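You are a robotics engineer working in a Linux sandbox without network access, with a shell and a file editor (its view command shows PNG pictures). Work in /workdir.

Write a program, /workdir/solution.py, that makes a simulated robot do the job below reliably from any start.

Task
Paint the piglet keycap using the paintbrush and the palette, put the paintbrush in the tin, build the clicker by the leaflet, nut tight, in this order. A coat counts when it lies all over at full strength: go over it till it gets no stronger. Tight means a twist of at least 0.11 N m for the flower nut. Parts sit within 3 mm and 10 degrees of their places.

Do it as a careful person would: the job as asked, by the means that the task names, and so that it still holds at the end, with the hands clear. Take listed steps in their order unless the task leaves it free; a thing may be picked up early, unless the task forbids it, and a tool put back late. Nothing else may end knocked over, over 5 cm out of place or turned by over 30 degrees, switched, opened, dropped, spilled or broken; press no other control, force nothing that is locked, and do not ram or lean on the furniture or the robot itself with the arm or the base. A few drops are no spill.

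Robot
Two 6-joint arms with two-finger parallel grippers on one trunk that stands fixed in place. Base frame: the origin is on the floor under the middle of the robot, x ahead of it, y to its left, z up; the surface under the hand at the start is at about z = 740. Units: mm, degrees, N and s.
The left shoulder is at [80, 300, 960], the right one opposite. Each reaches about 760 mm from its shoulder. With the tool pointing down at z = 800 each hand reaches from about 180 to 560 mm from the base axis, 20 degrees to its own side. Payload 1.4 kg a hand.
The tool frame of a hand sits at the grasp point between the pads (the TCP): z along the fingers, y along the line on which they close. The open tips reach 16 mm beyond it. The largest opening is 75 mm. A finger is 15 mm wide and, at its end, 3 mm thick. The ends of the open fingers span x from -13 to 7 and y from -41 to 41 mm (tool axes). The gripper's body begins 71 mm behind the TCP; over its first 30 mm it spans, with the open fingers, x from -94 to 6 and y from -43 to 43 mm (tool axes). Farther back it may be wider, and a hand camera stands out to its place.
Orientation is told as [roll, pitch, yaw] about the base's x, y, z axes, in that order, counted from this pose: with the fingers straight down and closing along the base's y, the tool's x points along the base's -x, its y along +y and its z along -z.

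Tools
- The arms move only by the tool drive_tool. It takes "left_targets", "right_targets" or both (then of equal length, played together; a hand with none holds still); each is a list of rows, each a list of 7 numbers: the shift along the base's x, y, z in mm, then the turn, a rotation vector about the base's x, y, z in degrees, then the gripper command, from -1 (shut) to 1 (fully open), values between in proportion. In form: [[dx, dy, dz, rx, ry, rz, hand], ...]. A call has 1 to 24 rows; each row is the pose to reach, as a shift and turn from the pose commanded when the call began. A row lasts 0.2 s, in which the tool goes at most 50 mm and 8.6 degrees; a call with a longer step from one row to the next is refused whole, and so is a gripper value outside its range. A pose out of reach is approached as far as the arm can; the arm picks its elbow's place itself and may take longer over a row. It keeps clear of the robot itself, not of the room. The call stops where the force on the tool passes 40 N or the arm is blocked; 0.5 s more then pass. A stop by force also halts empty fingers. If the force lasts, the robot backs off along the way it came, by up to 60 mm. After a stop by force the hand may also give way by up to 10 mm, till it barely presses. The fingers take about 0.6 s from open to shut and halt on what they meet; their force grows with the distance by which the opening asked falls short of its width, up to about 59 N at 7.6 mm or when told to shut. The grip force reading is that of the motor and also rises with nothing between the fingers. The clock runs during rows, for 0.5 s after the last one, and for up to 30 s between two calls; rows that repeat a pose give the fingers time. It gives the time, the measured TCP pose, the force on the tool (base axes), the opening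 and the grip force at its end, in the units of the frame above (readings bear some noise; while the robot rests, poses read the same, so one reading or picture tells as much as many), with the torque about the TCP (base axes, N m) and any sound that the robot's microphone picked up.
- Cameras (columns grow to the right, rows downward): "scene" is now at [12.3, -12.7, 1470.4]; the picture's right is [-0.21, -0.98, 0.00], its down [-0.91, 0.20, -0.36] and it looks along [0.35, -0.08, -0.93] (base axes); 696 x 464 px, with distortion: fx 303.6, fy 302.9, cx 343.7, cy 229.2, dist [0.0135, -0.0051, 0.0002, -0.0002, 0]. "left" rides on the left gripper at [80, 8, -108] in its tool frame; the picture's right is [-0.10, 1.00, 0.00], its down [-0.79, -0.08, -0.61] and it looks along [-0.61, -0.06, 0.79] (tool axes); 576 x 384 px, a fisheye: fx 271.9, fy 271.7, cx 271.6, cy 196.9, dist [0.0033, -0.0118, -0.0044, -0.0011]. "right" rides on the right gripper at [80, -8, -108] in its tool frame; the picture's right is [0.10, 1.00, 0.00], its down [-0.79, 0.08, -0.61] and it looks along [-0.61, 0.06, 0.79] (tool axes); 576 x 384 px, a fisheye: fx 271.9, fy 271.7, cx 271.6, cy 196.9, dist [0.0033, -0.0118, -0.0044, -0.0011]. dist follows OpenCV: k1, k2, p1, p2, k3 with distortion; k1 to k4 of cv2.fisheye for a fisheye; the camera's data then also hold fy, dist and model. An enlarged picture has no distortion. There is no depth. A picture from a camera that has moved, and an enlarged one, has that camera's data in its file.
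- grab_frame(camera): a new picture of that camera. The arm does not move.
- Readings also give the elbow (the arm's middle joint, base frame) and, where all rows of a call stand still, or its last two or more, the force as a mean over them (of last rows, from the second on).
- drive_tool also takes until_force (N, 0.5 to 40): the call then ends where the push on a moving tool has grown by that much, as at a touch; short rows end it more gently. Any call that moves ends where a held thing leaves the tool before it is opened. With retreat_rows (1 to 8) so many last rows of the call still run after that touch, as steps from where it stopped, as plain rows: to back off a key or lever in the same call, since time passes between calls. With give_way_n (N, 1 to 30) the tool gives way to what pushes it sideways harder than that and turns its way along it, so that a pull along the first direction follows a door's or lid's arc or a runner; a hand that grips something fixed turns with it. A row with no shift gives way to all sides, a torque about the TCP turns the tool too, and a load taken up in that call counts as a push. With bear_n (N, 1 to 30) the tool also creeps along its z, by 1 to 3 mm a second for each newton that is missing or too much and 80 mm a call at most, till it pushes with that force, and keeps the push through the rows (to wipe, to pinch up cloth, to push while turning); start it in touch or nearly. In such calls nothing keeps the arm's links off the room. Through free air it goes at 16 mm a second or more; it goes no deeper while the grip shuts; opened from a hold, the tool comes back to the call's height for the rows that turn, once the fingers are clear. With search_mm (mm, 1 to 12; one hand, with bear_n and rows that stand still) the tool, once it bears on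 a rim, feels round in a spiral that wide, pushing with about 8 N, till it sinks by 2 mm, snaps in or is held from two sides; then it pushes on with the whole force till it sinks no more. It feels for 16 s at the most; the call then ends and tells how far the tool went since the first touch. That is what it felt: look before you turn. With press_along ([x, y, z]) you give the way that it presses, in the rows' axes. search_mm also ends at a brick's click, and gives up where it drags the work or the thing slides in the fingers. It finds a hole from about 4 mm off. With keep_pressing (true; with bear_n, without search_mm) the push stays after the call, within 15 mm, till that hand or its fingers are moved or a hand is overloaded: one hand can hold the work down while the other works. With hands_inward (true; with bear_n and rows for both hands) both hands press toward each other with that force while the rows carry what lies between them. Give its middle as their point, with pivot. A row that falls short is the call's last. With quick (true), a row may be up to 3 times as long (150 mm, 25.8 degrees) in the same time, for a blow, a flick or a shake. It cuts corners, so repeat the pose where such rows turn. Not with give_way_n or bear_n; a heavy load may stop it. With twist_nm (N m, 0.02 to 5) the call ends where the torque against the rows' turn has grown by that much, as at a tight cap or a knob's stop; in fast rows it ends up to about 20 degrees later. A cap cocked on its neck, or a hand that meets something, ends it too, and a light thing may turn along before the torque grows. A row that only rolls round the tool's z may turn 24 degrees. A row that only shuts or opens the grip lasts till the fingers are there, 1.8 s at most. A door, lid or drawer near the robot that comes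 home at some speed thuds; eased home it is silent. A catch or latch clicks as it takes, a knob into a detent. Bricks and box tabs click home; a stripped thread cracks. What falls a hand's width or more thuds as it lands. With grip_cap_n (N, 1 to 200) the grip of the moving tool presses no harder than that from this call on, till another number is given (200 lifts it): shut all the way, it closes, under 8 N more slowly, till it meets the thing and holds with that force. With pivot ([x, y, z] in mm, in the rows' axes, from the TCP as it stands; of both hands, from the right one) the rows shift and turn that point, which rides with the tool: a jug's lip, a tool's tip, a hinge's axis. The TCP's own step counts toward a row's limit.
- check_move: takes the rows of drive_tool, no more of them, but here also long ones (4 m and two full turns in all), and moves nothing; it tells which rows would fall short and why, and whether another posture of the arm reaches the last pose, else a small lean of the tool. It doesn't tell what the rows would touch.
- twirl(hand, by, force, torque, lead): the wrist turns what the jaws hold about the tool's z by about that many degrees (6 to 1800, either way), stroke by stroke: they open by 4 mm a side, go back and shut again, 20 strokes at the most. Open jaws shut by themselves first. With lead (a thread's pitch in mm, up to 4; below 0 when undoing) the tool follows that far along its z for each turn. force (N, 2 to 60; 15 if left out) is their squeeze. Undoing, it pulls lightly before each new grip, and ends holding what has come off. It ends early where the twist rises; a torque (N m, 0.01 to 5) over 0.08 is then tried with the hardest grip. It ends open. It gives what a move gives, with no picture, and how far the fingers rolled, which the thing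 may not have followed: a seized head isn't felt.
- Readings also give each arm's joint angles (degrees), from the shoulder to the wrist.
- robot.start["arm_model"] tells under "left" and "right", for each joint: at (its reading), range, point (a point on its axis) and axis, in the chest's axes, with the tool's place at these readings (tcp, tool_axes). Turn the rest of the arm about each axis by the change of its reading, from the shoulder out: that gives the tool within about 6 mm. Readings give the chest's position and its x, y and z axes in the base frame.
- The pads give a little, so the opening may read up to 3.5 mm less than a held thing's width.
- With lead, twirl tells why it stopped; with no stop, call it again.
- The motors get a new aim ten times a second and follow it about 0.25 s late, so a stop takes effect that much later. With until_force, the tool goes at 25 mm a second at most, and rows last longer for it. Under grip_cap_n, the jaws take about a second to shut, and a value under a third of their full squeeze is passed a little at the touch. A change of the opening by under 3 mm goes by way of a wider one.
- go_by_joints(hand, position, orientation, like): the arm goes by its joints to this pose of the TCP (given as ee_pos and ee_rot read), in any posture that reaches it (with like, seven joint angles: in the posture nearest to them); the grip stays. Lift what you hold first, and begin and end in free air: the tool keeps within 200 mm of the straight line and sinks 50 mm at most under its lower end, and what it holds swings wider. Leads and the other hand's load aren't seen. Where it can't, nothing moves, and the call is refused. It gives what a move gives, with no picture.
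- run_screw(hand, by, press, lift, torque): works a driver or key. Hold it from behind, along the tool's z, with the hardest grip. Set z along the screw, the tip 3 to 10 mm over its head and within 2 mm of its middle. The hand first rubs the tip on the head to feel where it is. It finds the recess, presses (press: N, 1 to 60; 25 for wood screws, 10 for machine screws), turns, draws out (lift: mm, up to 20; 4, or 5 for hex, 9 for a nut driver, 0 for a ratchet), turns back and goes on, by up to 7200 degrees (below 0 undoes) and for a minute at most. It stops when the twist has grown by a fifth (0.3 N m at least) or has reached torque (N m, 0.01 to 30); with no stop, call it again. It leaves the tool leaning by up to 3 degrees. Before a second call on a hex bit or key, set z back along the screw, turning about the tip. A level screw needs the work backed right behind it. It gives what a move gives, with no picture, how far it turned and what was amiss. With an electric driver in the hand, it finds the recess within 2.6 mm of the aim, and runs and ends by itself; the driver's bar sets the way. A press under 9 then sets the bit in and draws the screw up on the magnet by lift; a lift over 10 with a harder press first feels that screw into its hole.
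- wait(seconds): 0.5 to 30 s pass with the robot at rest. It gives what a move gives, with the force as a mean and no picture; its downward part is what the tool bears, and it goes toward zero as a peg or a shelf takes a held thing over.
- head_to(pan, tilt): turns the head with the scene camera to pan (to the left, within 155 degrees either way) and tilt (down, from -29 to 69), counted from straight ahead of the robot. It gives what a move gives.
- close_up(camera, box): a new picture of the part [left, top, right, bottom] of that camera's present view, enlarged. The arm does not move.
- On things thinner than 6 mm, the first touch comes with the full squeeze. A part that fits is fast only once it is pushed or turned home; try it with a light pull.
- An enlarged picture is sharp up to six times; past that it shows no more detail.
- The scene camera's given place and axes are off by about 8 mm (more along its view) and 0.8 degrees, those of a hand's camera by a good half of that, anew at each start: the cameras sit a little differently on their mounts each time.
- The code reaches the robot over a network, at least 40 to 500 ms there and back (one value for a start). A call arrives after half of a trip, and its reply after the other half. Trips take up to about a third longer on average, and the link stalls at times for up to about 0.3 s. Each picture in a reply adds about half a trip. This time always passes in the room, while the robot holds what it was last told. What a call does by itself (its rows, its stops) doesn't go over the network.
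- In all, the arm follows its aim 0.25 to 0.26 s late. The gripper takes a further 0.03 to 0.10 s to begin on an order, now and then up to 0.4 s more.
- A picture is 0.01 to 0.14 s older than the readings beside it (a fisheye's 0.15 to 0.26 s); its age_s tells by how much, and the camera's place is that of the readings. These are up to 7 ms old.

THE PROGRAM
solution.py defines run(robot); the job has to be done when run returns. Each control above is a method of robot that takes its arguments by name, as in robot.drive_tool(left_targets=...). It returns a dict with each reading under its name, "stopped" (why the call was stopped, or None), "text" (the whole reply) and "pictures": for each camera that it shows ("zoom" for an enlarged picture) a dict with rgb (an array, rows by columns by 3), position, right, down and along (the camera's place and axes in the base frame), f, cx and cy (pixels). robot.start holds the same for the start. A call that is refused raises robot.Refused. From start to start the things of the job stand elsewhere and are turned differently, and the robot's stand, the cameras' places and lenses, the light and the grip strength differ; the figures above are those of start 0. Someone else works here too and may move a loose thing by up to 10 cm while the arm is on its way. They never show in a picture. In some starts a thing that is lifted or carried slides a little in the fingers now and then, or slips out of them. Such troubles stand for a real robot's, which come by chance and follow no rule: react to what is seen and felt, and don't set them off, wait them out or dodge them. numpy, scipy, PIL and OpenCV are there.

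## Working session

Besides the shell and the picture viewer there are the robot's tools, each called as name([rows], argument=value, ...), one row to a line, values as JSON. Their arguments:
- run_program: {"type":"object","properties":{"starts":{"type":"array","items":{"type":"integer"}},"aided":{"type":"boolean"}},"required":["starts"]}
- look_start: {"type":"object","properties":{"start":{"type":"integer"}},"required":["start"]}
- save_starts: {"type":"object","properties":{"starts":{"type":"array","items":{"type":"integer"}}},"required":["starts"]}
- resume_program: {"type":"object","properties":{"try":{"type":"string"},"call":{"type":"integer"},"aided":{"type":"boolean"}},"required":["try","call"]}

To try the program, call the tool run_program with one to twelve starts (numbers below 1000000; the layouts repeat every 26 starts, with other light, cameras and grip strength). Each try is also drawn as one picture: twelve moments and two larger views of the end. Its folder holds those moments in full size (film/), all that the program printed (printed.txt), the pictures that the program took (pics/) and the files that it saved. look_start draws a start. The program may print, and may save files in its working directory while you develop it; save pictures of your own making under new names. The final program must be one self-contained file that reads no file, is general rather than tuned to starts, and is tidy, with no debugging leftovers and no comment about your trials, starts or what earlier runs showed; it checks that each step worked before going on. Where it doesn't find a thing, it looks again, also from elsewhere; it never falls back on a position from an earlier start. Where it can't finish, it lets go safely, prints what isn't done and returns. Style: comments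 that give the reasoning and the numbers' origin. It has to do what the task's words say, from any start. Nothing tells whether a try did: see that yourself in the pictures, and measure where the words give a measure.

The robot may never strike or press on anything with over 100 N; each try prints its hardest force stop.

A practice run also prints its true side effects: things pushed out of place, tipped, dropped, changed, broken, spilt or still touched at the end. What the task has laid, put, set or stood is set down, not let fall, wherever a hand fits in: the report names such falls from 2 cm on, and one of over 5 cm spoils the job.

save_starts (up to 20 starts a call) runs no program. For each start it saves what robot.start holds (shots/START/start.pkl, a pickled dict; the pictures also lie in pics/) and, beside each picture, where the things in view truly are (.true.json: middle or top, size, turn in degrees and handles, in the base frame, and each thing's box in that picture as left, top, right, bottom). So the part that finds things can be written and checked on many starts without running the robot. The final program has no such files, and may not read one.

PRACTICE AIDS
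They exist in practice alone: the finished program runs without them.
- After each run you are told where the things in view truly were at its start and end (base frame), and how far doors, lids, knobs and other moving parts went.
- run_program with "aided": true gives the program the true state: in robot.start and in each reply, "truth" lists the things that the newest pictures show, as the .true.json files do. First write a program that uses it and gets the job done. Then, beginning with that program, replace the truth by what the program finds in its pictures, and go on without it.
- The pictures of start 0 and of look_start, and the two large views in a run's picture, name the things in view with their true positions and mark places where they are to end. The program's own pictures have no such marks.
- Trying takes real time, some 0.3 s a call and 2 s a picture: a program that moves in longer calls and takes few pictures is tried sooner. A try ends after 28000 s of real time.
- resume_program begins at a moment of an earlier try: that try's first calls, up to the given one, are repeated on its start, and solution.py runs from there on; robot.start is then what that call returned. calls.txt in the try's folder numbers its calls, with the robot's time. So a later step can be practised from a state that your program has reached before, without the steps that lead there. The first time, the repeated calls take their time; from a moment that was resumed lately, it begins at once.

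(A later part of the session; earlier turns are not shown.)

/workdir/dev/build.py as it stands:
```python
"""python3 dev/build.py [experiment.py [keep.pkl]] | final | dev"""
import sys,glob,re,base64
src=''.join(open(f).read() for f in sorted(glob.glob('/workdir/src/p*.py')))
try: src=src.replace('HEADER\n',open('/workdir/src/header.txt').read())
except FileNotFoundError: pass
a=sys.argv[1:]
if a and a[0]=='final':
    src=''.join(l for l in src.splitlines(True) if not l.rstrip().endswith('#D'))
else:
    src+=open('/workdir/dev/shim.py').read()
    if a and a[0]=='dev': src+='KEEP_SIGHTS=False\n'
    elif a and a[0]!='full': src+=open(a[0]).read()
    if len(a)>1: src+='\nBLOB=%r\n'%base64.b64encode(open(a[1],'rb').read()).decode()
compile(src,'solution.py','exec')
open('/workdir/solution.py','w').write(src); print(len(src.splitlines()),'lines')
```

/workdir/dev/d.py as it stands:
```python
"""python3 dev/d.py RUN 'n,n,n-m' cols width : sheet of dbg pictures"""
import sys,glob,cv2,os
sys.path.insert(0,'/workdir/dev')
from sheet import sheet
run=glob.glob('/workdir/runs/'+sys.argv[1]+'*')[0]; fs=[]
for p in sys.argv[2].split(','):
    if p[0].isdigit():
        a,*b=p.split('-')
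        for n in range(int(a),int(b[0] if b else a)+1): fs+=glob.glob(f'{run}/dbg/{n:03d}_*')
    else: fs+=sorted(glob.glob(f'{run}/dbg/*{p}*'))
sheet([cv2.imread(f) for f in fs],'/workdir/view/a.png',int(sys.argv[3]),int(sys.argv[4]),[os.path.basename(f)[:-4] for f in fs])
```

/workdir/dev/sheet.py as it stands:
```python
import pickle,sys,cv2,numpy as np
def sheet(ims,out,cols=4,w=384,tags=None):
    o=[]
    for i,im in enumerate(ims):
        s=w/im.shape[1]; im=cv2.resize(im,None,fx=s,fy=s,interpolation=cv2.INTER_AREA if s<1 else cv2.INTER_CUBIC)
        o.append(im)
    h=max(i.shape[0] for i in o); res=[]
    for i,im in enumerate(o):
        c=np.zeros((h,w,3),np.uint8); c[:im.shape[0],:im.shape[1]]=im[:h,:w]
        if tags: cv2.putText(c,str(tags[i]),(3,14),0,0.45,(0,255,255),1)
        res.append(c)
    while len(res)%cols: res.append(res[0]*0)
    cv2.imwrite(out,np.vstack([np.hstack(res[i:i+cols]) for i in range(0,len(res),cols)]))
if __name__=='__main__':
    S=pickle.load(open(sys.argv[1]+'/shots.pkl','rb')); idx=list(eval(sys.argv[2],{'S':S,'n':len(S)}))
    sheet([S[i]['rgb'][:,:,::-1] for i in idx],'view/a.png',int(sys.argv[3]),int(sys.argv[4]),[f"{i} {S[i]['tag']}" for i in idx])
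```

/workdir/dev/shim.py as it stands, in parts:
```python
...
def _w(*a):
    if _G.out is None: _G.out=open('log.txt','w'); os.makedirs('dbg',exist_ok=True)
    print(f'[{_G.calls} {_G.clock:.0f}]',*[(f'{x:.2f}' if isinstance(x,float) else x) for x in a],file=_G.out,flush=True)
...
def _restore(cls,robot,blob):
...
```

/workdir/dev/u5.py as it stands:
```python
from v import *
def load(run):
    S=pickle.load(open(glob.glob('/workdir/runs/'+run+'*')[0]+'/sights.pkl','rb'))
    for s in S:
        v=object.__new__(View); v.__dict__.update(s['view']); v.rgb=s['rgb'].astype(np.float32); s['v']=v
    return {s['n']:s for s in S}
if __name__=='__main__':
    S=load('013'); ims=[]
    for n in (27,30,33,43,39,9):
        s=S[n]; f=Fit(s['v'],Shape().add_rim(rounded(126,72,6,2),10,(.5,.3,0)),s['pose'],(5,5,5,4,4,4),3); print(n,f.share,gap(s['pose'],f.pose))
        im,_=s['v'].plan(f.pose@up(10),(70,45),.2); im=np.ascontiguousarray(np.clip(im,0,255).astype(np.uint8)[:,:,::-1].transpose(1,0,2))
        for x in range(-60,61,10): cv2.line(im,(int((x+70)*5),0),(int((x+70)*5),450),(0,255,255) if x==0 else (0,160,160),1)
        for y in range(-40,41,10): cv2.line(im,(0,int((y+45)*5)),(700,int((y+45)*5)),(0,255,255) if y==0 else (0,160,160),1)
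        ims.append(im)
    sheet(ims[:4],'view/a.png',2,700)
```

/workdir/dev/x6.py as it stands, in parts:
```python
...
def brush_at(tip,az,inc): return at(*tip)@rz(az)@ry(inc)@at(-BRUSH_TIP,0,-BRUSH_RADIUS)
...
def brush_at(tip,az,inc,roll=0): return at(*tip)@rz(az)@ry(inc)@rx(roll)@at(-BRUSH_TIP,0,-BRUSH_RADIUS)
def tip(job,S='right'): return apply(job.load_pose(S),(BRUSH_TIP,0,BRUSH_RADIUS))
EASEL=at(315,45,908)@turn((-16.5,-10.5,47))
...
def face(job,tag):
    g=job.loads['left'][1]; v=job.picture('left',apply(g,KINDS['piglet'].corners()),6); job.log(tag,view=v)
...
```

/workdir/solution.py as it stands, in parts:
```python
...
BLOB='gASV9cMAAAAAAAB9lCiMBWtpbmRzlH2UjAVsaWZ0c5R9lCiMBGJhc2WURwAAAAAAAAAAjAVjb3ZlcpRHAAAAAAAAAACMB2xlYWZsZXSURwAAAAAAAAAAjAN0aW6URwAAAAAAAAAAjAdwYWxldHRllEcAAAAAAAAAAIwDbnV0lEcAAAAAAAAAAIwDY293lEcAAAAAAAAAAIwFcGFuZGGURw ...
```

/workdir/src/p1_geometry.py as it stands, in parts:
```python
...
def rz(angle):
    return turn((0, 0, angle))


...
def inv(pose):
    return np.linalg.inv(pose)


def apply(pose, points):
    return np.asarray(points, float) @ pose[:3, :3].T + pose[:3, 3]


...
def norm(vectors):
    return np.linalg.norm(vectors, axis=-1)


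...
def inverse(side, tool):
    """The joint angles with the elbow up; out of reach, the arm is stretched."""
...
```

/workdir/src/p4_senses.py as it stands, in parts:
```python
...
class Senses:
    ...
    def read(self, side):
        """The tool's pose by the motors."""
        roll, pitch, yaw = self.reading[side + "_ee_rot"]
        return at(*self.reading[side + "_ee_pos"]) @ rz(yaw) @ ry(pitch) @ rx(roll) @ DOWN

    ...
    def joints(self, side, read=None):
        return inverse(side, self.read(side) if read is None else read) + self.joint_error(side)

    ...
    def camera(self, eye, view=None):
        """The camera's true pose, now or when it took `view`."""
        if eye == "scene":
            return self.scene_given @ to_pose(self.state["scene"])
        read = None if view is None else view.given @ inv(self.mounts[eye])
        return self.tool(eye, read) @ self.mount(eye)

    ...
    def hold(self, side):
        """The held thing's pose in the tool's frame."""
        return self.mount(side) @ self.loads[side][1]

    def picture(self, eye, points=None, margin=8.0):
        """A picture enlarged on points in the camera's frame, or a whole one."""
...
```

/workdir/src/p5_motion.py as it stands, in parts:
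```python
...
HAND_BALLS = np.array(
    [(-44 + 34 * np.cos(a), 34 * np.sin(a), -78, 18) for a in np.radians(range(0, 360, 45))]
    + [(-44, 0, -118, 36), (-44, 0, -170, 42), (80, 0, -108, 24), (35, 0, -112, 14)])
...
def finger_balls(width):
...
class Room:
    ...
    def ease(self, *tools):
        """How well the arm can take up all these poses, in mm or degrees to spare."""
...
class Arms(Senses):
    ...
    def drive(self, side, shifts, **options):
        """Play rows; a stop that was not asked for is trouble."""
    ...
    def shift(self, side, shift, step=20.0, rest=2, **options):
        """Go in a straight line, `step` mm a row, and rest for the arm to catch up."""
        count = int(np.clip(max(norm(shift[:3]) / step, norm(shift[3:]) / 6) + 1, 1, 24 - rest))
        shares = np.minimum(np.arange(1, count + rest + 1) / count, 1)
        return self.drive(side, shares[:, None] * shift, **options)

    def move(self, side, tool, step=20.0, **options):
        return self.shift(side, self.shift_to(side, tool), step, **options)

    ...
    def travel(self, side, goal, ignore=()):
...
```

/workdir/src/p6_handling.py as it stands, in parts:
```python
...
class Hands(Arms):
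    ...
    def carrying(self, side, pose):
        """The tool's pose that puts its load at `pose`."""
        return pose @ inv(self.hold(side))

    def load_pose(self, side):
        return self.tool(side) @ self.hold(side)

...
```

```bash
cd /workdir && grep -v "candidate\|F #" runs/020*/log.txt | cut -c1-200; python3 dev/d.py 020 _F 5 320
```

```text
[1 128]    > drive r 6 [18.1, 12.7, -12.6, -0.0, -0.4, 0.3, -1.0]  => [244.3, 14.0, 1007.5] [-65.3, -36.2, 177.3] F [-1.5, -0.1, -0.4] T [-0.01, 0.05, -0.02] w 7.70 55.80 
[2 130]    > drive r 3 [0.3, -0.4, 0.1, 0.2, -0.6, 0.2, -1.0]  => [245.5, 14.2, 1008.5] [-65.5, -35.4, 177.8] F [-1.0, 0.5, -0.2] T [0.0, -0.01, -0.02] w 7.70 55.50 
[2 130] TIP [-3.77 -0.55 14.87] LF [0.2, 0.4, 0.1] [0.0, 0.01, -0.02] [320.6, 58.8, 929.9]
[4 131]    > drive r 4 [0.7, -0.4, -2.4, 0.0, 0.0, 0.0, -1.0]  => [246.8, 13.6, 1008.2] [-65.6, -35.3, 177.8] F [-0.3, 0.3, 0.4] T [-0.03, -0.01, -0.04] w 7.70 55.70 
[4 131] TIP [-3.18 -1.92 14.2 ] LF [0.1, 0.0, 1.1] [0.01, 0.0, 0.01] [320.5, 58.8, 929.9]
[5 133]    > drive r 4 [0.7, -0.4, -2.4, 0.0, 0.0, 0.0, -1.0]  => [247.6, 13.8, 1006.3] [-65.7, -35.3, 177.9] F [-0.2, 0.0, 0.2] T [-0.02, 0.05, -0.02] w 7.70 55.60 
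[5 133] TIP [-2.5  -1.66 12.38] LF [-0.4, -0.9, 0.2] [0.01, -0.03, 0.02] [320.5, 58.8, 929.8]
[6 134]    > drive r 4 [0.7, -0.4, -2.4, 0.0, 0.0, 0.0, -1.0]  => [247.8, 13.9, 1004.4] [-65.7, -35.3, 177.9] F [0.1, 0.2, 0.5] T [-0.07, 0.04, -0.03] w 7.70 56.20 
[6 134] TIP [-2.4  -1.12 10.54] LF [-0.3, 0.1, 0.5] [0.01, -0.02, -0.01] [320.5, 58.8, 929.8]
[7 136]    > drive r 4 [0.7, -0.4, -2.4, 0.0, 0.0, 0.0, -1.0]  => [248.7, 12.8, 1001.9] [-65.7, -35.3, 177.9] F [-0.2, 0.6, 0.7] T [-0.02, 0.01, 0.01] w 7.70 56.00 
[7 136] TIP [-2.78 -1.59  7.73] LF [0.1, -0.6, 0.6] [0.01, -0.02, 0.0] [320.5, 58.8, 929.8]
[8 137]    > drive r 4 [0.7, -0.4, -2.4, 0.0, 0.0, 0.0, -1.0]  => [249.5, 12.6, 999.3] [-65.7, -35.3, 177.9] F [-0.3, -0.1, -0.2] T [-0.06, 0.04, -0.04] w 7.70 55.20 
[8 137] TIP [-2.48 -1.52  5.07] LF [0.1, 0.5, 0.5] [0.02, 0.03, 0.01] [320.4, 58.8, 929.7]
[9 139]    > drive r 4 [0.7, -0.4, -2.4, 0.0, 0.0, 0.0, -1.0]  => [250.7, 12.7, 997.9] [-66.0, -35.2, 178.2] F [-0.3, -0.2, 0.9] T [-0.02, 0.05, -0.03] w 7.70 56.50 
[9 139] TIP [-1.33 -1.65  3.72] LF [0.4, 0.0, -0.4] [0.01, 0.02, -0.04] [320.4, 58.8, 929.7]
[11 141]    > drive r 7 [-5.5, 5.2, -2.6, 0.0, 0.0, 0.0, -1.0]  => [245.7, 17.4, 995.8] [-66.6, -34.7, 178.8] F [1.9, -0.8, 1.8] T [0.04, -0.02, 0.02] w 7.70 56.50 
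[11 141] TIP [-0.15  5.34  4.81] LF [-1.2, 0.4, 0.0] [0.01, 0.02, 0.04] [320.4, 58.8, 929.6]
[13 143]    > drive r 7 [11.1, -10.3, 5.2, 0.0, 0.0, 0.0, -1.0]  => [253.9, 7.7, 998.6] [-66.6, -35.0, 179.1] F [-0.7, 0.8, -0.5] T [0.04, -0.03, 0.01] w 7.70 56.30 
[13 143] TIP [-2.28 -6.5   3.42] LF [0.2, 0.6, 0.7] [0.0, -0.02, -0.01] [320.5, 58.8, 929.6]
[15 146]    > drive r 7 [-11.1, 10.3, -5.2, 0.0, 0.0, 0.0, -1.0]  => [245.9, 17.5, 995.4] [-66.7, -34.6, 178.9] F [0.1, -0.4, 1.0] T [-0.02, -0.01, 0.02] w 7.70 55.60 
[15 146] TIP [0.15 5.19 4.9 ] LF [-0.4, 0.4, 0.0] [0.02, -0.02, -0.02] [320.4, 58.9, 929.2]
[17 148]    > drive r 7 [6.6, -5.9, -1.2, 0.0, 0.0, 0.0, -1.0]  => [248.9, 13.6, 995.1] [-67.2, -34.6, 179.8] F [-1.4, 0.1, -0.8] T [0.02, -0.02, 0.04] w 7.70 55.90 
[17 148] TIP [-0.3   1.87  3.67] LF [-0.6, 0.1, 0.7] [0.04, 0.04, -0.01] [320.5, 58.8, 929.2]
[19 150]    > drive r 7 [6.7, 7.4, 0.5, 0.0, 0.0, 0.0, -1.0]  => [255.8, 19.4, 995.8] [-67.1, -34.8, 179.8] F [-2.3, -1.1, 0.6] T [0.04, 0.03, 0.03] w 7.70 56.40 
[19 150] TIP [7.9  0.93 3.7 ] LF [0.1, -0.1, 0.3] [0.02, 0.02, 0.0] [321.0, 59.1, 928.8]
[21 152]    > drive r 7 [-12.0, -13.4, -0.9, 0.0, 0.0, 0.0, -1.0]  => [246.7, 8.6, 994.9] [-67.1, -34.4, 179.5] F [0.2, 1.3, 0.5] T [0.04, -0.04, -0.04] w 7.70 55.10 
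[21 152] TIP [-6.1  -0.26  3.73] LF [-0.9, -0.4, 0.6] [0.01, -0.01, -0.02] [321.0, 59.1, 928.8]
[23 154]    > drive r 4 [-16.8, -6.7, 22.8, 0.0, 0.0, 0.0, -1.0]  => [229.9, -1.7, 1011.1] [-66.0, -35.3, 178.4] F [0.5, 0.1, -0.9] T [0.02, -0.03, 0.02] w 7.70 55.70 
[24 154] END real 25.67
```

View /workdir/view/a.png

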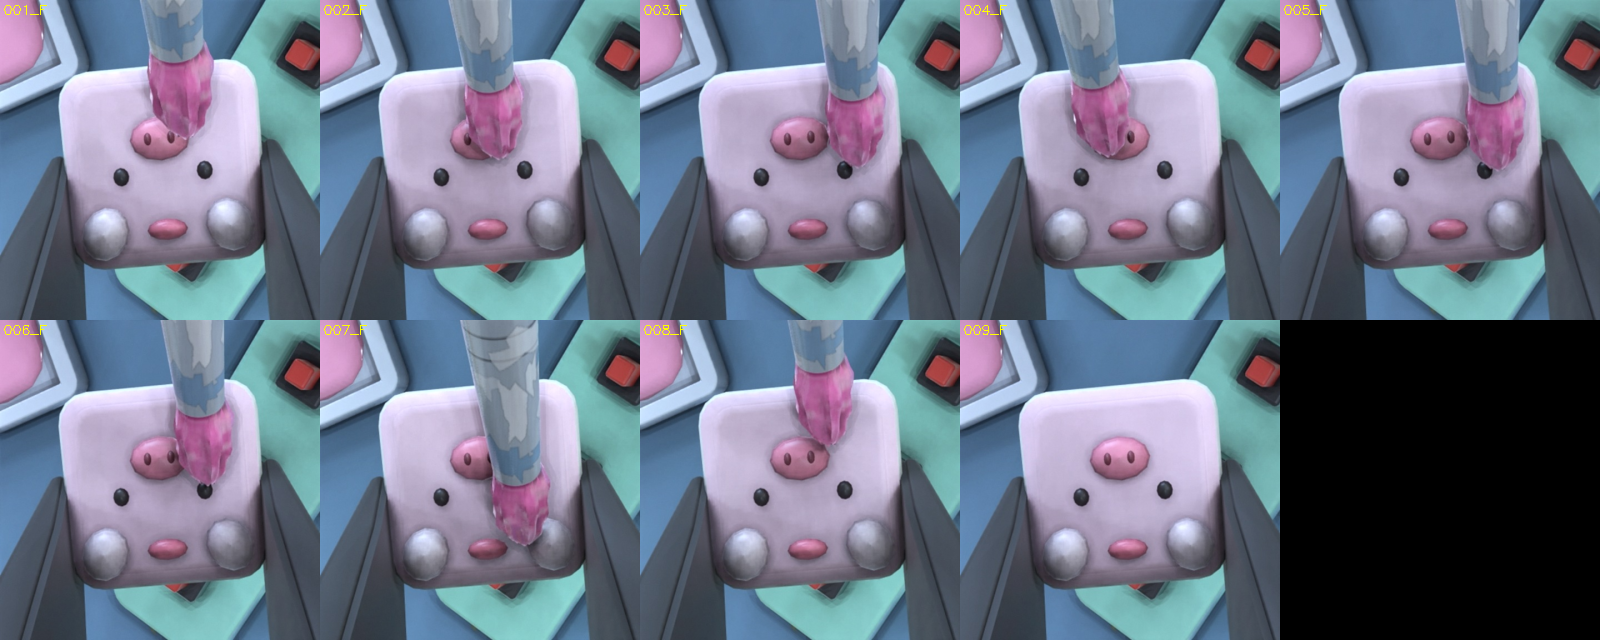

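```bash
cd /workdir && cat > dev/u6.py <<'EOF'
from u5 import *
a=load('019')[12]['rgb'].astype(np.float32); S=load(sys.argv[1]); ims=[]
def R(im): im=cv2.GaussianBlur(im,(0,0),2); return np.log((im[...,0]+1)/(im[...,1]+1))
for n in map(int,sys.argv[2:]):
    b=S[n]['rgb'].astype(np.float32); d=R(b)-R(a); print(np.percentile(d[150:450,170:470],[5,50,95]), b[330,320],a[330,320])
    ims+=[b[:,:,::-1].astype(np.uint8),cv2.applyColorMap(np.clip(128+d*1500,0,255).astype(np.uint8),cv2.COLORMAP_TURBO)]
sheet(ims,'view/a.png',4,400)
EOF
python3 dev/u6.py 020 8 9; python3 - <<'EOF'
import json,glob
t=json.load(open('/workdir/shots/20/pics/000_scene.true.json'))
print([k for k in t], [x for x in t['things'] if 'piglet' in x['name'] or 'pal' in x['name']])
EOF
cat runs/020*/printed.txt | head
```

```text
[0.   0.01 0.4 ] [177. 166. 194.] [188. 176. 203.]
[0.01 0.01 0.03] [193. 182. 211.] [188. 176. 203.]
['time_s', 'things'] [{'name': 'piglet keycap', 'centre': [291.0, 107.0, 747.0], 'size': [29.0, 29.0, 14.0], 'yaw': -67.0, 'tilt': 0, 'foot_top_z': [740.0, 754.0], 'box': [273, 304, 288, 320]}, {'name': 'palette', 'centre': [474.0, -334.0, 745.0], 'size': [126.0, 72.0, 10.0], 'yaw': 89.0, 'tilt': 0, 'foot_top_z': [740.0, 750.0], 'box': [411, 220, 460, 246]}]
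```

View /workdir/view/a.png

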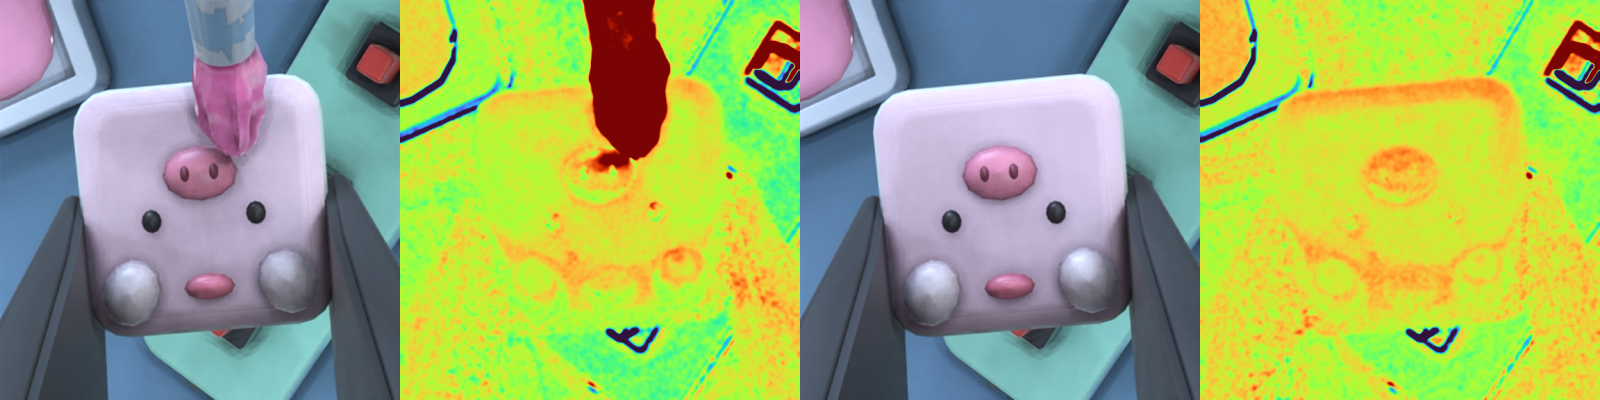

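```bash
cd /workdir && cat > dev/x6b.py <<'EOF'
def experiment(robot):
    job=_restore(Hands,robot,BLOB); S='right'
    def E(): return job.load_pose('left')@rz(job.spin)
    def rel(): _w('TIP',apply(inv(E()),tip(job))-(0,0,13.5),'LF',job.reading['left_force'],job.reading['left_ft_torque'],job.reading['left_ee_pos'])
    o=[0,50,111]
    def to(x,y,z,step=4): return job.move(S,job.carrying(S,E()@brush_at((x,y,13.5+z),*o)),step)
    E0=E(); n=E0[:3,2]
    def line(d,**k):
        job.drive(S,[np.r_[E0[:3,:3]@(np.array(d)*k),0,0,0] for k in (.2,.4,.6,.8,1,1,1)],**k); rel()
    def off(): job.shift(S,np.r_[n*25-E0[:3,0]*15,0,0,0]); face(job,'F')
    B=dict(bear_n=3,press_along=[float(x) for x in -n])
    to(-6,-2,14,8); to(-6,-2,5); line((0,0,0),**B); line((0,8,0),**B); line((0,-16,0),**B); face(job,'F'); line((0,14,0),**B); off()
    room=job.room(S,None,(),('brush',job.hold(S)))
    pts=apply(job.hold(S),[(x,0,4.4) for x in range(-100,50,15)]); room.hand=np.vstack([HAND_BALLS,finger_balls(8),np.c_[pts,np.full(len(pts),4)]])
    q0=job.joints(S); c=[]
    for inc in (85,80,75,70,65):
        for az in range(-90,91,15):
            for roll in range(0,360,15):
                T=job.carrying(S,E0@brush_at((-6,-2,16),az,inc,roll)); e=room.ease(T)
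                if e>-5: c.append((inc,round(e),az,roll,round(norm(inverse(S,T)-q0))))
        if c: break
    c.sort(key=lambda a:a[4]/10-a[1]); _w(c[:10]); inc,e,az,roll,_=c[0]; o[:]=az,inc,roll
    job.shift(S,np.r_[-E0[:3,0]*40,0,0,0]); to(-50,-2,25,20); to(-6,-2,14,8); job.log('scene',view=job.picture('scene',apply(inv(job.camera('scene')),[EASEL[:3,3]]),130)); to(-6,-2,2); rel(); face(job,'F')
    line((0,8,-2)); line((0,-16,0)); off()
    to(-6,-2,4); line((0,0,0),**B); line((0,8,0),**B); line((0,-16,0),**B); face(job,'F'); line((0,14,0),**B); off()
EOF
cat dev/xlib.py dev/x6b.py > dev/x6.py; python3 dev/build.py dev/x6.py runs/019*/keep_easel.pkl
```

```text
1426 lines
```

resume_program(try="019_start25", call=93, aided=true)

```text
start 25: the program ran to its end; ended at 168 s after 27 calls; force stops 0; side effects: ck piglet is still touched; ck brush is still touched; picture: runs/021_start25/film.png
truly, at the start (base frame, mm): paintbrush middle [385.0, -336.0, 762.0], turned 28.0 degrees; piglet keycap middle [383.0, 106.0, 747.0], turned -23.0 degrees; palette middle [410.0, -93.0, 745.0], turned -26.0 degrees; tin top [267.0, -255.0, 744.0], turned -94.0 degrees; clicker base middle [306.0, 28.0, 759.0], turned -169.0 degrees; clicker cover middle [473.0, 226.0, 744.0], turned -80.0 degrees; flower nut middle [343.0, 368.0, 747.0], turned -42.0 degrees; hen keycap middle [350.0, 240.0, 747.0], turned 10.0 degrees; cow keycap middle [361.0, 183.0, 747.0], turned -88.0 degrees; panda keycap middle [299.0, 140.0, 747.0], turned 128.0 degrees; brush rest middle [387.0, -340.0, 752.0], turned -62.0 degrees; tin middle [267.0, -255.0, 749.0], turned -94.0 degrees; first switch stem middle [383.0, 42.0, 774.0], slid to -0.0 (shut 0.0,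 open 3.0); second switch stem middle [345.0, 35.0, 774.0], slid to -0.0 (shut 0.0, open 3.0); third switch stem middle [308.0, 28.0, 774.0], slid to -0.0 (shut 0.0, open 3.0); fourth switch stem middle [271.0, 21.0, 774.0], slid to -0.0 (shut 0.0, open 3.0)
truly, at the end (base frame, mm): paintbrush middle [272.0, 60.0, 1004.0], turned -131.0 degrees; piglet keycap middle [321.0, 58.0, 911.0], turned -44.0 degrees; palette middle [410.0, -93.0, 745.0], turned -26.0 degrees; tin top [267.0, -255.0, 744.0], turned -94.0 degrees; clicker base middle [306.0, 28.0, 759.0], turned -169.0 degrees; clicker cover middle [473.0, 226.0, 744.0], turned -80.0 degrees; flower nut middle [343.0, 368.0, 747.0], turned -42.0 degrees; hen keycap middle [350.0, 240.0, 747.0], turned 10.0 degrees; cow keycap middle [361.0, 183.0, 747.0], turned -88.0 degrees; panda keycap middle [299.0, 140.0, 747.0], turned 128.0 degrees; second switch stem middle [345.0, 35.0, 774.0], slid to -0.0 (shut 0.0, open 3.0); third switch stem middle [308.0, 28.0, 774.0], slid to -0.0 (shut 0.0, open 3.0); first switch stem middle [383.0, 42.0, 774.0], slid to -0.0 (shut 0.0, open 3.0); fourth switch stem middle [271.0, 21.0, 774.0], slid to -0.0 (shut 0.0, open 3.0); leaflet middle [635.0, -25.0, 873.0], turned -90.0 degrees; tin middle [267.0, -255.0, 749.0], turned -94.0 degrees
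truly, parts that move: first switch stem slides from 0 (shut) to 3 (open) mm: -0 at the start, -0 to -0 on the way, -0 at the end; second switch stem slides from 0 (shut) to 3 (open) mm: -0 at the start, -0 to -0 on the way, -0 at the end; third switch stem slides from 0 (shut) to 3 (open) mm: -0 at the start, -0 to -0 on the way, -0 at the end; fourth switch stem slides from 0 (shut) to 3 (open) mm: -0 at the start, -0 to -0 on the way, -0 at the end
```

```bash
cd /workdir && grep -v "candidate\|F #" runs/021*/log.txt | sed 's/, .press_along[^}]*//' | cut -c1-220; python3 dev/d.py 021 1-9 4 400
```

```text
[1 128]    > drive r 6 [18.8, 10.7, -12.0, -0.0, -0.4, 0.2, -1.0]  => [245.3, 12.2, 1008.3] [-65.4, -36.1, 177.4] F [-1.6, 0.1, -0.5] T [0.0, 0.04, -0.03] w 7.70 55.80 
[2 130]    > drive r 5 [2.6, -2.2, -8.5, 0.2, -0.5, 0.1, -1.0]  => [249.0, 11.0, 1002.1] [-66.0, -35.5, 177.9] F [0.3, 1.1, 0.9] T [-0.03, 0.02, -0.02] w 7.70 55.50 
[3 132]    > drive r 7 [0.0, 0.0, 0.0, 0.0, 0.0, 0.0, -1.0] {'bear_n': 3} => [252.3, 11.0, 995.8] [-67.4, -34.4, 179.7] F [-1.1, -0.2, 3.3] T [-0.07, 0.05, -0.05] w 7.70 55.70 
[3 132]    text: right joints allow a turn about the tool's z of: [210.0, -30.0]
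[3 132] TIP [-0.81 -2.68  3.58] LF [0.2, -0.3, 0.7] [-0.07, 0.09, 0.0] [321.3, 59.5, 928.9]
[4 134]    > drive r 7 [-5.5, 5.2, -2.6, 0.0, 0.0, 0.0, -1.0] {'bear_n': 3} => [251.2, 15.6, 990.8] [-68.7, -33.1, -179.3] F [-0.9, -0.9, 2.0] T [0.01, 0.03, 0.05] w 7.70 55.90 
[4 134]    text: right joints allow a turn about the tool's z of: [210.0, -30.0]
[4 134] TIP [2.17 1.94 3.68] LF [-0.2, -0.3, -0.2] [0.06, 0.03, 0.0] [322.8, 60.5, 927.2]
[5 136]    > drive r 7 [11.1, -10.3, 5.2, 0.0, 0.0, 0.0, -1.0] {'bear_n': 3} => [259.1, 7.3, 987.7] [-70.9, -32.4, -175.7] F [-2.4, 0.4, 2.2] T [0.14, 0.01, 0.1] w 7.70 55.80 
[5 136]    text: right joints allow a turn about the tool's z of: [220.0, -20.0]
[5 136] TIP [ 2.19 -1.53  1.22] LF [0.0, -0.7, -0.5] [0.0, 0.02, -0.01] [326.0, 59.5, 927.0]
[7 139]    > drive r 7 [-9.7, 9.0, -4.5, 0.0, 0.0, 0.0, -1.0] {'bear_n': 3} => [257.9, 14.2, 983.3] [-71.1, -31.3, -176.6] F [-0.4, -2.0, 2.2] T [0.13, -0.07, 0.06] w 7.70 56.30 
[7 139]    text: right joints allow a turn about the tool's z of: [210.0, -30.0]
[7 139] TIP [3.02 1.17 2.32] LF [0.7, 0.1, -1.0] [0.13, -0.08, 0.01] [328.5, 63.1, 923.9]
[8 140]    > drive r 4 [-16.9, -6.6, 22.8, 0.0, 0.0, 0.0, -1.0]  => [243.5, 4.1, 990.7] [-68.1, -33.3, -180.0] F [0.5, 0.8, 0.4] T [0.06, -0.08, 0.07] w 7.70 56.30 
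[9 140] [(85, 0, -90, 0, 130), (85, -2, 60, 150, 128), (85, -4, 75, 165, 131), (85, 0, 90, 330, 260), (85, 0, 45, 285, 264), (85, -4, 30, 270, 269)]
[10 142]    > drive r 4 [-26.7, -29.7, -2.1, 0.0, 0.0, 0.0, -1.0]  => [214.4, -28.3, 981.1] [-66.0, -35.1, 178.1] F [1.4, 2.2, -0.8] T [0.0, 0.02, 0.0] w 7.70 56.00 
[11 144]    > drive r 10 [32.1, 66.6, 50.7, -40.7, 20.0, 2.7, -1.0]  => [245.9, 36.6, 1031.1] [-8.2, -41.4, 143.3] F [-1.6, -1.6, -2.4] T [0.03, -0.04, 0.01] w 7.70 56.20 
[12 147]    > drive r 8 [33.3, 33.0, -6.1, -0.5, -0.1, 0.0, -1.0]  => [265.2, 56.6, 1030.2] [-3.3, -41.1, 139.9] F [-9.1, -10.0, -2.1] T [0.86, -0.62, 0.14] w 7.70 55.70 
[13 147] scene #3
[14 150]    > drive r 11 [23.9, 17.9, -15.5, 2.1, -2.1, 1.5, -1.0]  => [279.0, 72.1, 1024.8] [-7.2, -41.2, 144.6] F [-18.1, -20.1, -4.0] T [2.2, -1.72, 0.3] w 7.50 56.40 
[14 150] TIP [-29.84   3.94  18.49] LF [8.6, 18.0, -1.8] [-2.59, 1.61, -1.28] [344.0, 77.7, 927.3]
[16 152]    > drive r 7 [-5.0, 4.8, -4.5, 0.0, 0.0, 0.0, -1.0]  => [277.1, 72.7, 1023.8] [-6.8, -41.2, 144.4] F [-10.5, -15.0, 1.4] T [1.73, -1.35, 0.25] w 7.50 55.60 
[16 152] TIP [-30.89   5.09  18.84] LF [8.0, 15.9, -3.7] [-2.39, 1.25, -1.16] [343.7, 77.8, 926.8]
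[17 154]    > drive r 7 [11.1, -10.3, 5.2, 0.0, 0.0, 0.0, -1.0]  => [295.0, 73.0, 1023.2] [-9.9, -41.1, 146.7] F [-13.1, -14.7, -0.9] T [1.77, -1.34, 0.47] w 8.00 56.20 
[17 154] TIP [-9.96 -5.82 11.71] LF [6.8, 13.6, -1.5] [-2.03, 1.17, -1.09] [340.4, 72.6, 926.9]
[18 155]    > drive r 4 [-16.9, -6.6, 22.8, 0.0, 0.0, 0.0, -1.0]  => [289.0, 70.8, 1029.0] [-9.5, -40.2, 146.2] F [-4.7, -6.1, -0.8] T [1.12, -0.84, 0.31] w 8.00 56.20 
[20 157]    > drive r 6 [0.4, 7.8, -12.3, -2.8, 0.7, -2.1, -1.0]  => [286.2, 71.3, 1028.2] [-6.9, -38.5, 142.3] F [-12.0, -15.3, -3.8] T [1.7, -1.23, 0.5] w 8.00 56.50 
[21 160]    > drive r 7 [0.0, 0.0, 0.0, 0.0, 0.0, 0.0, -1.0] {'bear_n': 3} => [282.2, 66.3, 1019.8] [-4.2, -39.4, 140.5] F [-3.7, -5.8, 4.3] T [0.6, -0.47, 0.22] w 7.80 56.10 
[21 160]    text: right joints allow a turn about the tool's z of: [30.0, -20.0]
[21 160] TIP [-22.94 -10.2   11.84] LF [4.7, 7.8, -1.9] [-1.12, 0.42, -0.6] [331.9, 69.8, 924.7]
[22 162]    > drive r 7 [-5.5, 5.2, -2.6, 0.0, 0.0, 0.0, -1.0] {'bear_n': 3} => [278.5, 64.8, 1015.3] [-3.0, -39.5, 139.3] F [-1.1, -6.3, 6.3] T [0.46, -0.19, 0.23] w 7.70 55.60 
[22 162]    text: right joints allow a turn about the tool's z of: [20.0, -30.0]
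[22 162] TIP [-28.34  -8.6   11.09] LF [3.9, 8.2, -2.9] [-1.11, 0.15, -0.54] [331.7, 70.2, 922.6]
[23 164]    > drive r 7 [11.1, -10.3, 5.2, 0.0, 0.0, 0.0, -1.0] {'bear_n': 3} => [283.1, 61.2, 1010.0] [-3.3, -40.9, 140.4] F [-4.0, -4.3, 3.1] T [0.23, -0.06, 0.11] w 7.70 56.10 
[23 164]    text: right joints allow a turn about the tool's z of: [40.0, -20.0]
[23 164] TIP [-27.21  -8.33   3.93] LF [3.6, 6.7, -1.1] [-0.54, 0.19, -0.38] [331.5, 69.1, 922.8]
[25 166]    > drive r 7 [-9.7, 9.0, -4.5, 0.0, 0.0, 0.0, -1.0] {'bear_n': 3} => [279.7, 63.1, 1003.2] [-2.7, -40.8, 139.4] F [0.1, -5.2, 6.3] T [0.43, -0.04, 0.15] w 7.70 56.10 
[25 166]    text: right joints allow a turn about the tool's z of: [30.0, -20.0]
[25 166] TIP [-29.51  -3.91  -0.28] LF [3.1, 6.7, -2.7] [-0.94, 0.13, -0.42] [331.2, 69.4, 922.0]
[26 167]    > drive r 4 [-16.9, -6.6, 22.8, 0.0, 0.0, 0.0, -1.0]  => [275.9, 59.1, 1006.8] [-2.3, -38.9, 138.3] F [2.6, -1.5, 1.9] T [0.24, 0.11, 0.07] w 7.70 55.70 
[27 167] END real 40.71
```

View /workdir/view/a.png

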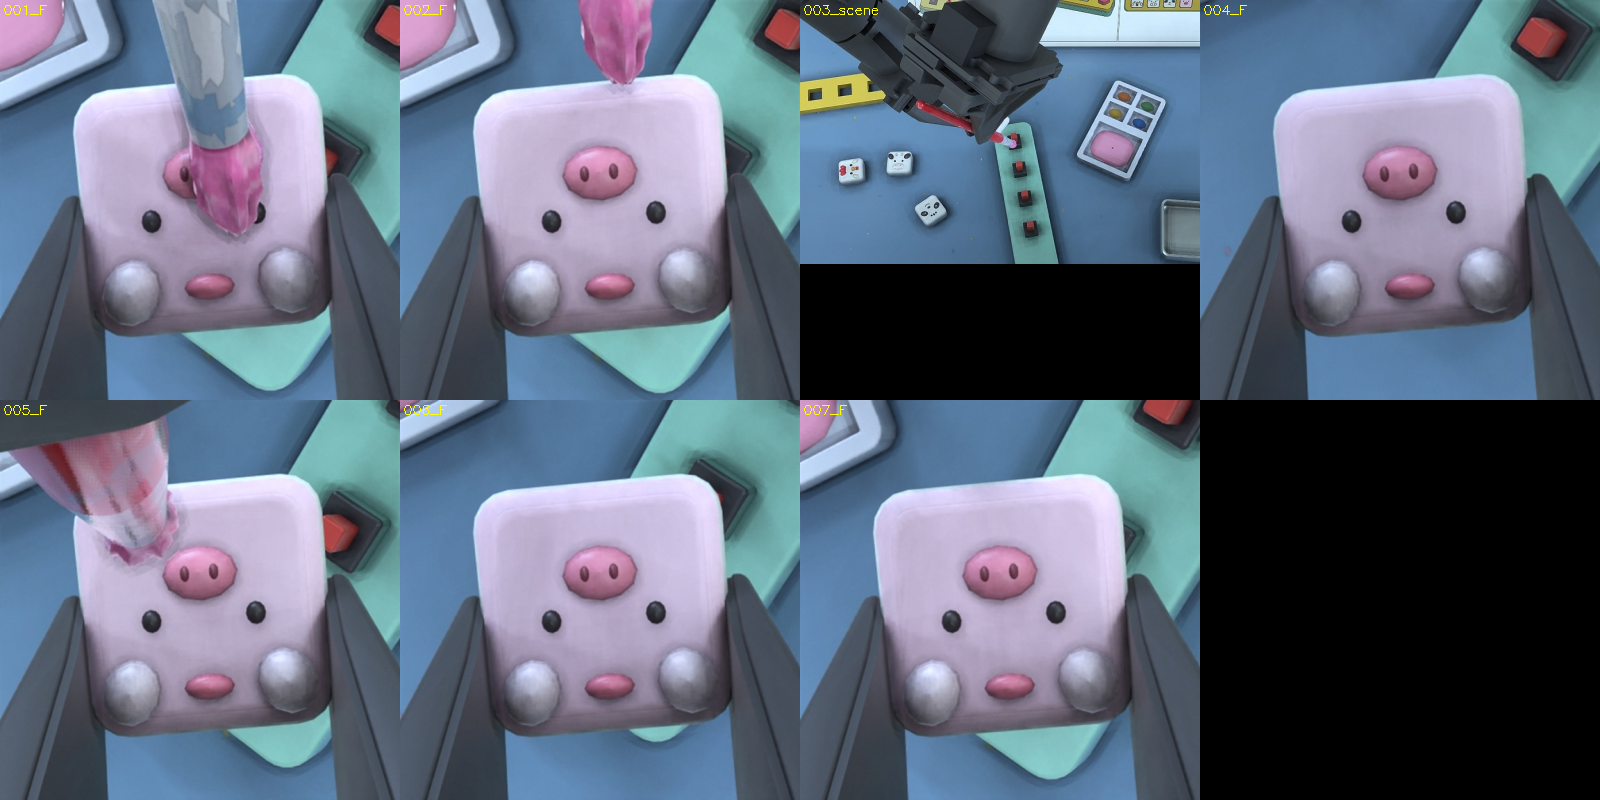

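```bash
cd /workdir && python3 - <<'EOF'
p='dev/x6b.py'; s=open(p).read()
a=s.index("    to(-6,-2,14,8); to(-6,-2,5)"); b=s.index("    room=job.room")
s=s[:a]+s[b:]
s=s.replace("if e>-5:","if e>0:").replace("(85,80,75,70,65)","(80,75,70,65,60)").replace("brush_at((-6,-2,16)","brush_at((-9,0,16)")
a=s.index("    job.shift(S,np.r_[-E0[:3,0]*40")
s=s[:a]+'''    job.shift(S,np.r_[-E0[:3,0]*40,0,0,0]); job.travel(S,job.carrying(S,E0@brush_at((-50,0,30),*o))); to(-10,0,12,8); job.log('scene',view=job.picture('scene',apply(inv(job.camera('scene')),[EASEL[:3,3]]),130)); to(-10,0,2); rel(); face(job,'F')
    line((0,6,-2)); line((0,-14,0)); face(job,'F'); line((0,14,0)); off()
    to(-10,0,4); line((0,0,0),**B); line((0,8,0),**B); line((0,-16,0),**B); face(job,'F'); line((0,14,0),**B); off()
'''
open(p,'w').write(s)
EOF
cat dev/xlib.py dev/x6b.py > dev/x6.py; python3 dev/build.py dev/x6.py runs/019*/keep_easel.pkl
```

```text
1425 lines
```

resume_program(try="019_start25", call=93, aided=true)

```text
start 25: the program ran to its end; ended at 155 s after 20 calls; force stops 0; side effects: ck piglet is still touched; ck brush is still touched; picture: runs/022_start25/film.png
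truly, at the start (base frame, mm): paintbrush middle [385.0, -336.0, 762.0], turned 28.0 degrees; piglet keycap middle [383.0, 106.0, 747.0], turned -23.0 degrees; palette middle [410.0, -93.0, 745.0], turned -26.0 degrees; tin top [267.0, -255.0, 744.0], turned -94.0 degrees; clicker base middle [306.0, 28.0, 759.0], turned -169.0 degrees; clicker cover middle [473.0, 226.0, 744.0], turned -80.0 degrees; flower nut middle [343.0, 368.0, 747.0], turned -42.0 degrees; hen keycap middle [350.0, 240.0, 747.0], turned 10.0 degrees; cow keycap middle [361.0, 183.0, 747.0], turned -88.0 degrees; panda keycap middle [299.0, 140.0, 747.0], turned 128.0 degrees; brush rest middle [387.0, -340.0, 752.0], turned -62.0 degrees; tin middle [267.0, -255.0, 749.0], turned -94.0 degrees; first switch stem middle [383.0, 42.0, 774.0], slid to -0.0 (shut 0.0, open 3.0); second switch stem middle [345.0, 35.0, 774.0], slid to -0.0 (shut 0.0, open 3.0); third switch stem middle [308.0, 28.0, 774.0], slid to -0.0 (shut 0.0, open 3.0); fourth switch stem middle [271.0, 21.0, 774.0], slid to -0.0 (shut 0.0, open 3.0)
truly, at the end (base frame, mm): paintbrush middle [263.0, 20.0, 1004.0], turned -155.0 degrees; piglet keycap middle [320.0, 52.0, 915.0], turned -42.0 degrees; palette middle [410.0, -93.0, 745.0], turned -26.0 degrees; tin top [267.0, -255.0, 744.0], turned -94.0 degrees; clicker base middle [306.0, 28.0, 759.0], turned -169.0 degrees; clicker cover middle [473.0, 226.0, 744.0], turned -80.0 degrees; flower nut middle [343.0, 368.0, 747.0], turned -42.0 degrees; hen keycap middle [350.0, 240.0, 747.0], turned 10.0 degrees; cow keycap middle [361.0, 183.0, 747.0], turned -88.0 degrees; panda keycap middle [299.0, 140.0, 747.0], turned 128.0 degrees; third switch stem middle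 [308.0, 28.0, 774.0], slid to -0.0 (shut 0.0, open 3.0); fourth switch stem middle [271.0, 21.0, 774.0], slid to -0.0 (shut 0.0, open 3.0); leaflet middle [635.0, -25.0, 873.0], turned -90.0 degrees; tin middle [267.0, -255.0, 749.0], turned -94.0 degrees; brush rest middle [387.0, -340.0, 752.0], turned -62.0 degrees
truly, parts that move: first switch stem slides from 0 (shut) to 3 (open) mm: -0 at the start, -0 to -0 on the way, -0 at the end; second switch stem slides from 0 (shut) to 3 (open) mm: -0 at the start, -0 to -0 on the way, -0 at the end; third switch stem slides from 0 (shut) to 3 (open) mm: -0 at the start, -0 to -0 on the way, -0 at the end; fourth switch stem slides from 0 (shut) to 3 (open) mm: -0 at the start, -0 to -0 on the way, -0 at the end
```

```bash
cd /workdir && grep -v "candidate\|F #\|text: right joints" runs/022*/log.txt | sed 's/, .press_along[^}]*//' | cut -c1-200; python3 dev/d.py 022 1-9 3 400
```

```text
[0 127] [(70, 7, 30, 150, 32), (70, 7, 45, 165, 37), (70, 8, 30, 165, 50), (70, 7, 15, 150, 48), (70, 5, 15, 135, 29), (70, 7, 45, 180, 52), (70, 6, 60, 180, 44), (70, 8, 15, 165, 73), (70, 8, 30, 180
[1 128]    > drive r 4 [-26.7, -29.7, -2.1, 0.0, 0.0, 0.0, -1.0]  => [202.1, -26.2, 1020.0] [-65.7, -35.9, 177.3] F [0.9, 1.8, 0.6] T [0.02, 0.02, -0.03] w 7.70 55.80 
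[1 128] route right 0 0 17.04 
[2 130]    > drive r 5 [39.0, 23.0, 8.4, -6.3, 24.4, -9.8, -1.0]  => [240.5, -4.9, 1027.8] [-48.8, -58.1, 155.1] F [-4.5, -1.0, -3.0] T [0.03, -0.07, -0.05] w 7.70 56.30 
[3 132]    > drive r 8 [28.4, 30.4, -1.3, -0.3, 0.3, -0.3, -1.0]  => [267.0, 24.7, 1025.6] [-47.0, -58.7, 153.2] F [0.8, -1.9, -1.4] T [0.02, -0.01, 0.13] w 7.70 56.30 
[4 132] scene #1
[5 134]    > drive r 5 [4.6, -1.0, -8.5, 0.3, -0.6, 0.0, -1.0]  => [272.1, 25.4, 1019.3] [-48.8, -58.2, 154.5] F [-0.7, 1.0, 0.2] T [-0.06, 0.03, 0.01] w 7.70 56.10 
[5 134] TIP [-7.61 -0.18  4.44] LF [0.3, 0.3, 0.0] [0.01, -0.01, -0.02] [320.5, 58.8, 929.8]
[7 137]    > drive r 7 [-3.6, 3.5, -3.8, 0.0, 0.0, 0.0, -1.0]  => [270.3, 28.1, 1017.6] [-49.5, -58.1, 155.3] F [0.1, -0.6, 0.5] T [-0.02, 0.04, 0.02] w 7.70 55.50 
[7 137] TIP [-6.16  3.4   4.13] LF [0.5, 0.1, -0.2] [0.01, 0.01, 0.0] [320.5, 58.8, 929.7]
[8 139]    > drive r 7 [9.7, -9.0, 4.5, 0.0, 0.0, 0.0, -1.0]  => [277.1, 20.4, 1020.0] [-49.0, -58.4, 155.1] F [-2.0, -0.5, 0.2] T [0.02, -0.01, 0.02] w 7.70 56.30 
[8 139] TIP [-7.99 -6.4   3.13] LF [-0.1, 0.1, -0.9] [0.03, -0.03, 0.0] [320.5, 58.8, 929.7]
[10 141]    > drive r 7 [-9.7, 9.0, -4.5, 0.0, 0.0, 0.0, -1.0]  => [271.6, 29.3, 1017.2] [-49.9, -58.0, 155.8] F [0.9, 0.7, 0.3] T [0.01, -0.01, 0.02] w 7.70 55.50 
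[10 141] TIP [-4.38  3.23  4.13] LF [0.1, 0.0, -0.6] [0.03, 0.0, -0.04] [320.7, 59.1, 929.3]
[11 142]    > drive r 4 [-16.9, -6.6, 22.8, 0.0, 0.0, 0.0, -1.0]  => [253.2, 21.3, 1034.8] [-48.3, -58.3, 154.4] F [0.6, 0.2, -1.0] T [0.03, -0.07, 0.03] w 7.70 55.80 
[13 145]    > drive r 9 [17.9, 2.8, -16.5, 0.0, -0.0, 0.0, -1.0]  => [269.1, 23.0, 1019.6] [-47.6, -58.4, 153.5] F [-0.6, -0.2, -0.3] T [-0.02, 0.0, -0.03] w 7.70 56.40 
[14 147]    > drive r 7 [0.0, 0.0, 0.0, 0.0, 0.0, 0.0, -1.0] {'bear_n': 3} => [273.0, 23.6, 1015.7] [-51.0, -58.3, 157.1] F [-1.3, 0.9, 2.8] T [-0.05, 0.08, -0.07] w 7.70 55.80 
[14 147] TIP [-8.   -0.81  3.21] LF [0.0, 0.5, 0.3] [0.02, 0.04, -0.01] [321.1, 60.1, 927.9]
[15 149]    > drive r 7 [-5.5, 5.2, -2.6, 0.0, 0.0, 0.0, -1.0] {'bear_n': 3} => [271.3, 27.7, 1011.0] [-53.0, -57.7, 159.0] F [0.1, -0.6, 2.6] T [-0.03, 0.07, 0.01] w 7.70 56.10 
[15 149] TIP [-6.68  3.04  3.64] LF [-0.1, -1.1, -0.8] [0.1, -0.03, 0.01] [322.7, 62.0, 925.0]
[16 151]    > drive r 7 [11.1, -10.3, 5.2, 0.0, 0.0, 0.0, -1.0] {'bear_n': 3} => [279.5, 20.6, 1008.0] [-56.4, -58.2, 164.3] F [-3.3, 0.9, 4.3] T [0.12, 0.07, 0.05] w 7.70 55.50 
[16 151] TIP [-6.31  0.15  0.68] LF [0.2, -1.4, -0.9] [0.02, -0.01, -0.01] [326.4, 61.3, 924.7]
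[18 153]    > drive r 7 [-9.7, 9.0, -4.5, 0.0, 0.0, 0.0, -1.0] {'bear_n': 3} => [277.7, 27.3, 1003.2] [-57.3, -57.3, 164.2] F [0.2, -1.1, 3.5] T [0.1, 0.01, 0.05] w 7.70 55.70 
[18 153] TIP [-5.57  3.26  2.06] LF [0.6, 0.4, -0.9] [0.17, -0.11, 0.08] [328.6, 65.1, 920.6]
[19 155]    > drive r 4 [-16.9, -6.6, 22.8, 0.0, 0.0, 0.0, -1.0]  => [262.4, 16.2, 1006.4] [-50.2, -58.1, 156.3] F [2.0, 0.1, 1.3] T [0.08, -0.04, 0.04] w 7.70 56.30 
[20 155] END real 28.01
```

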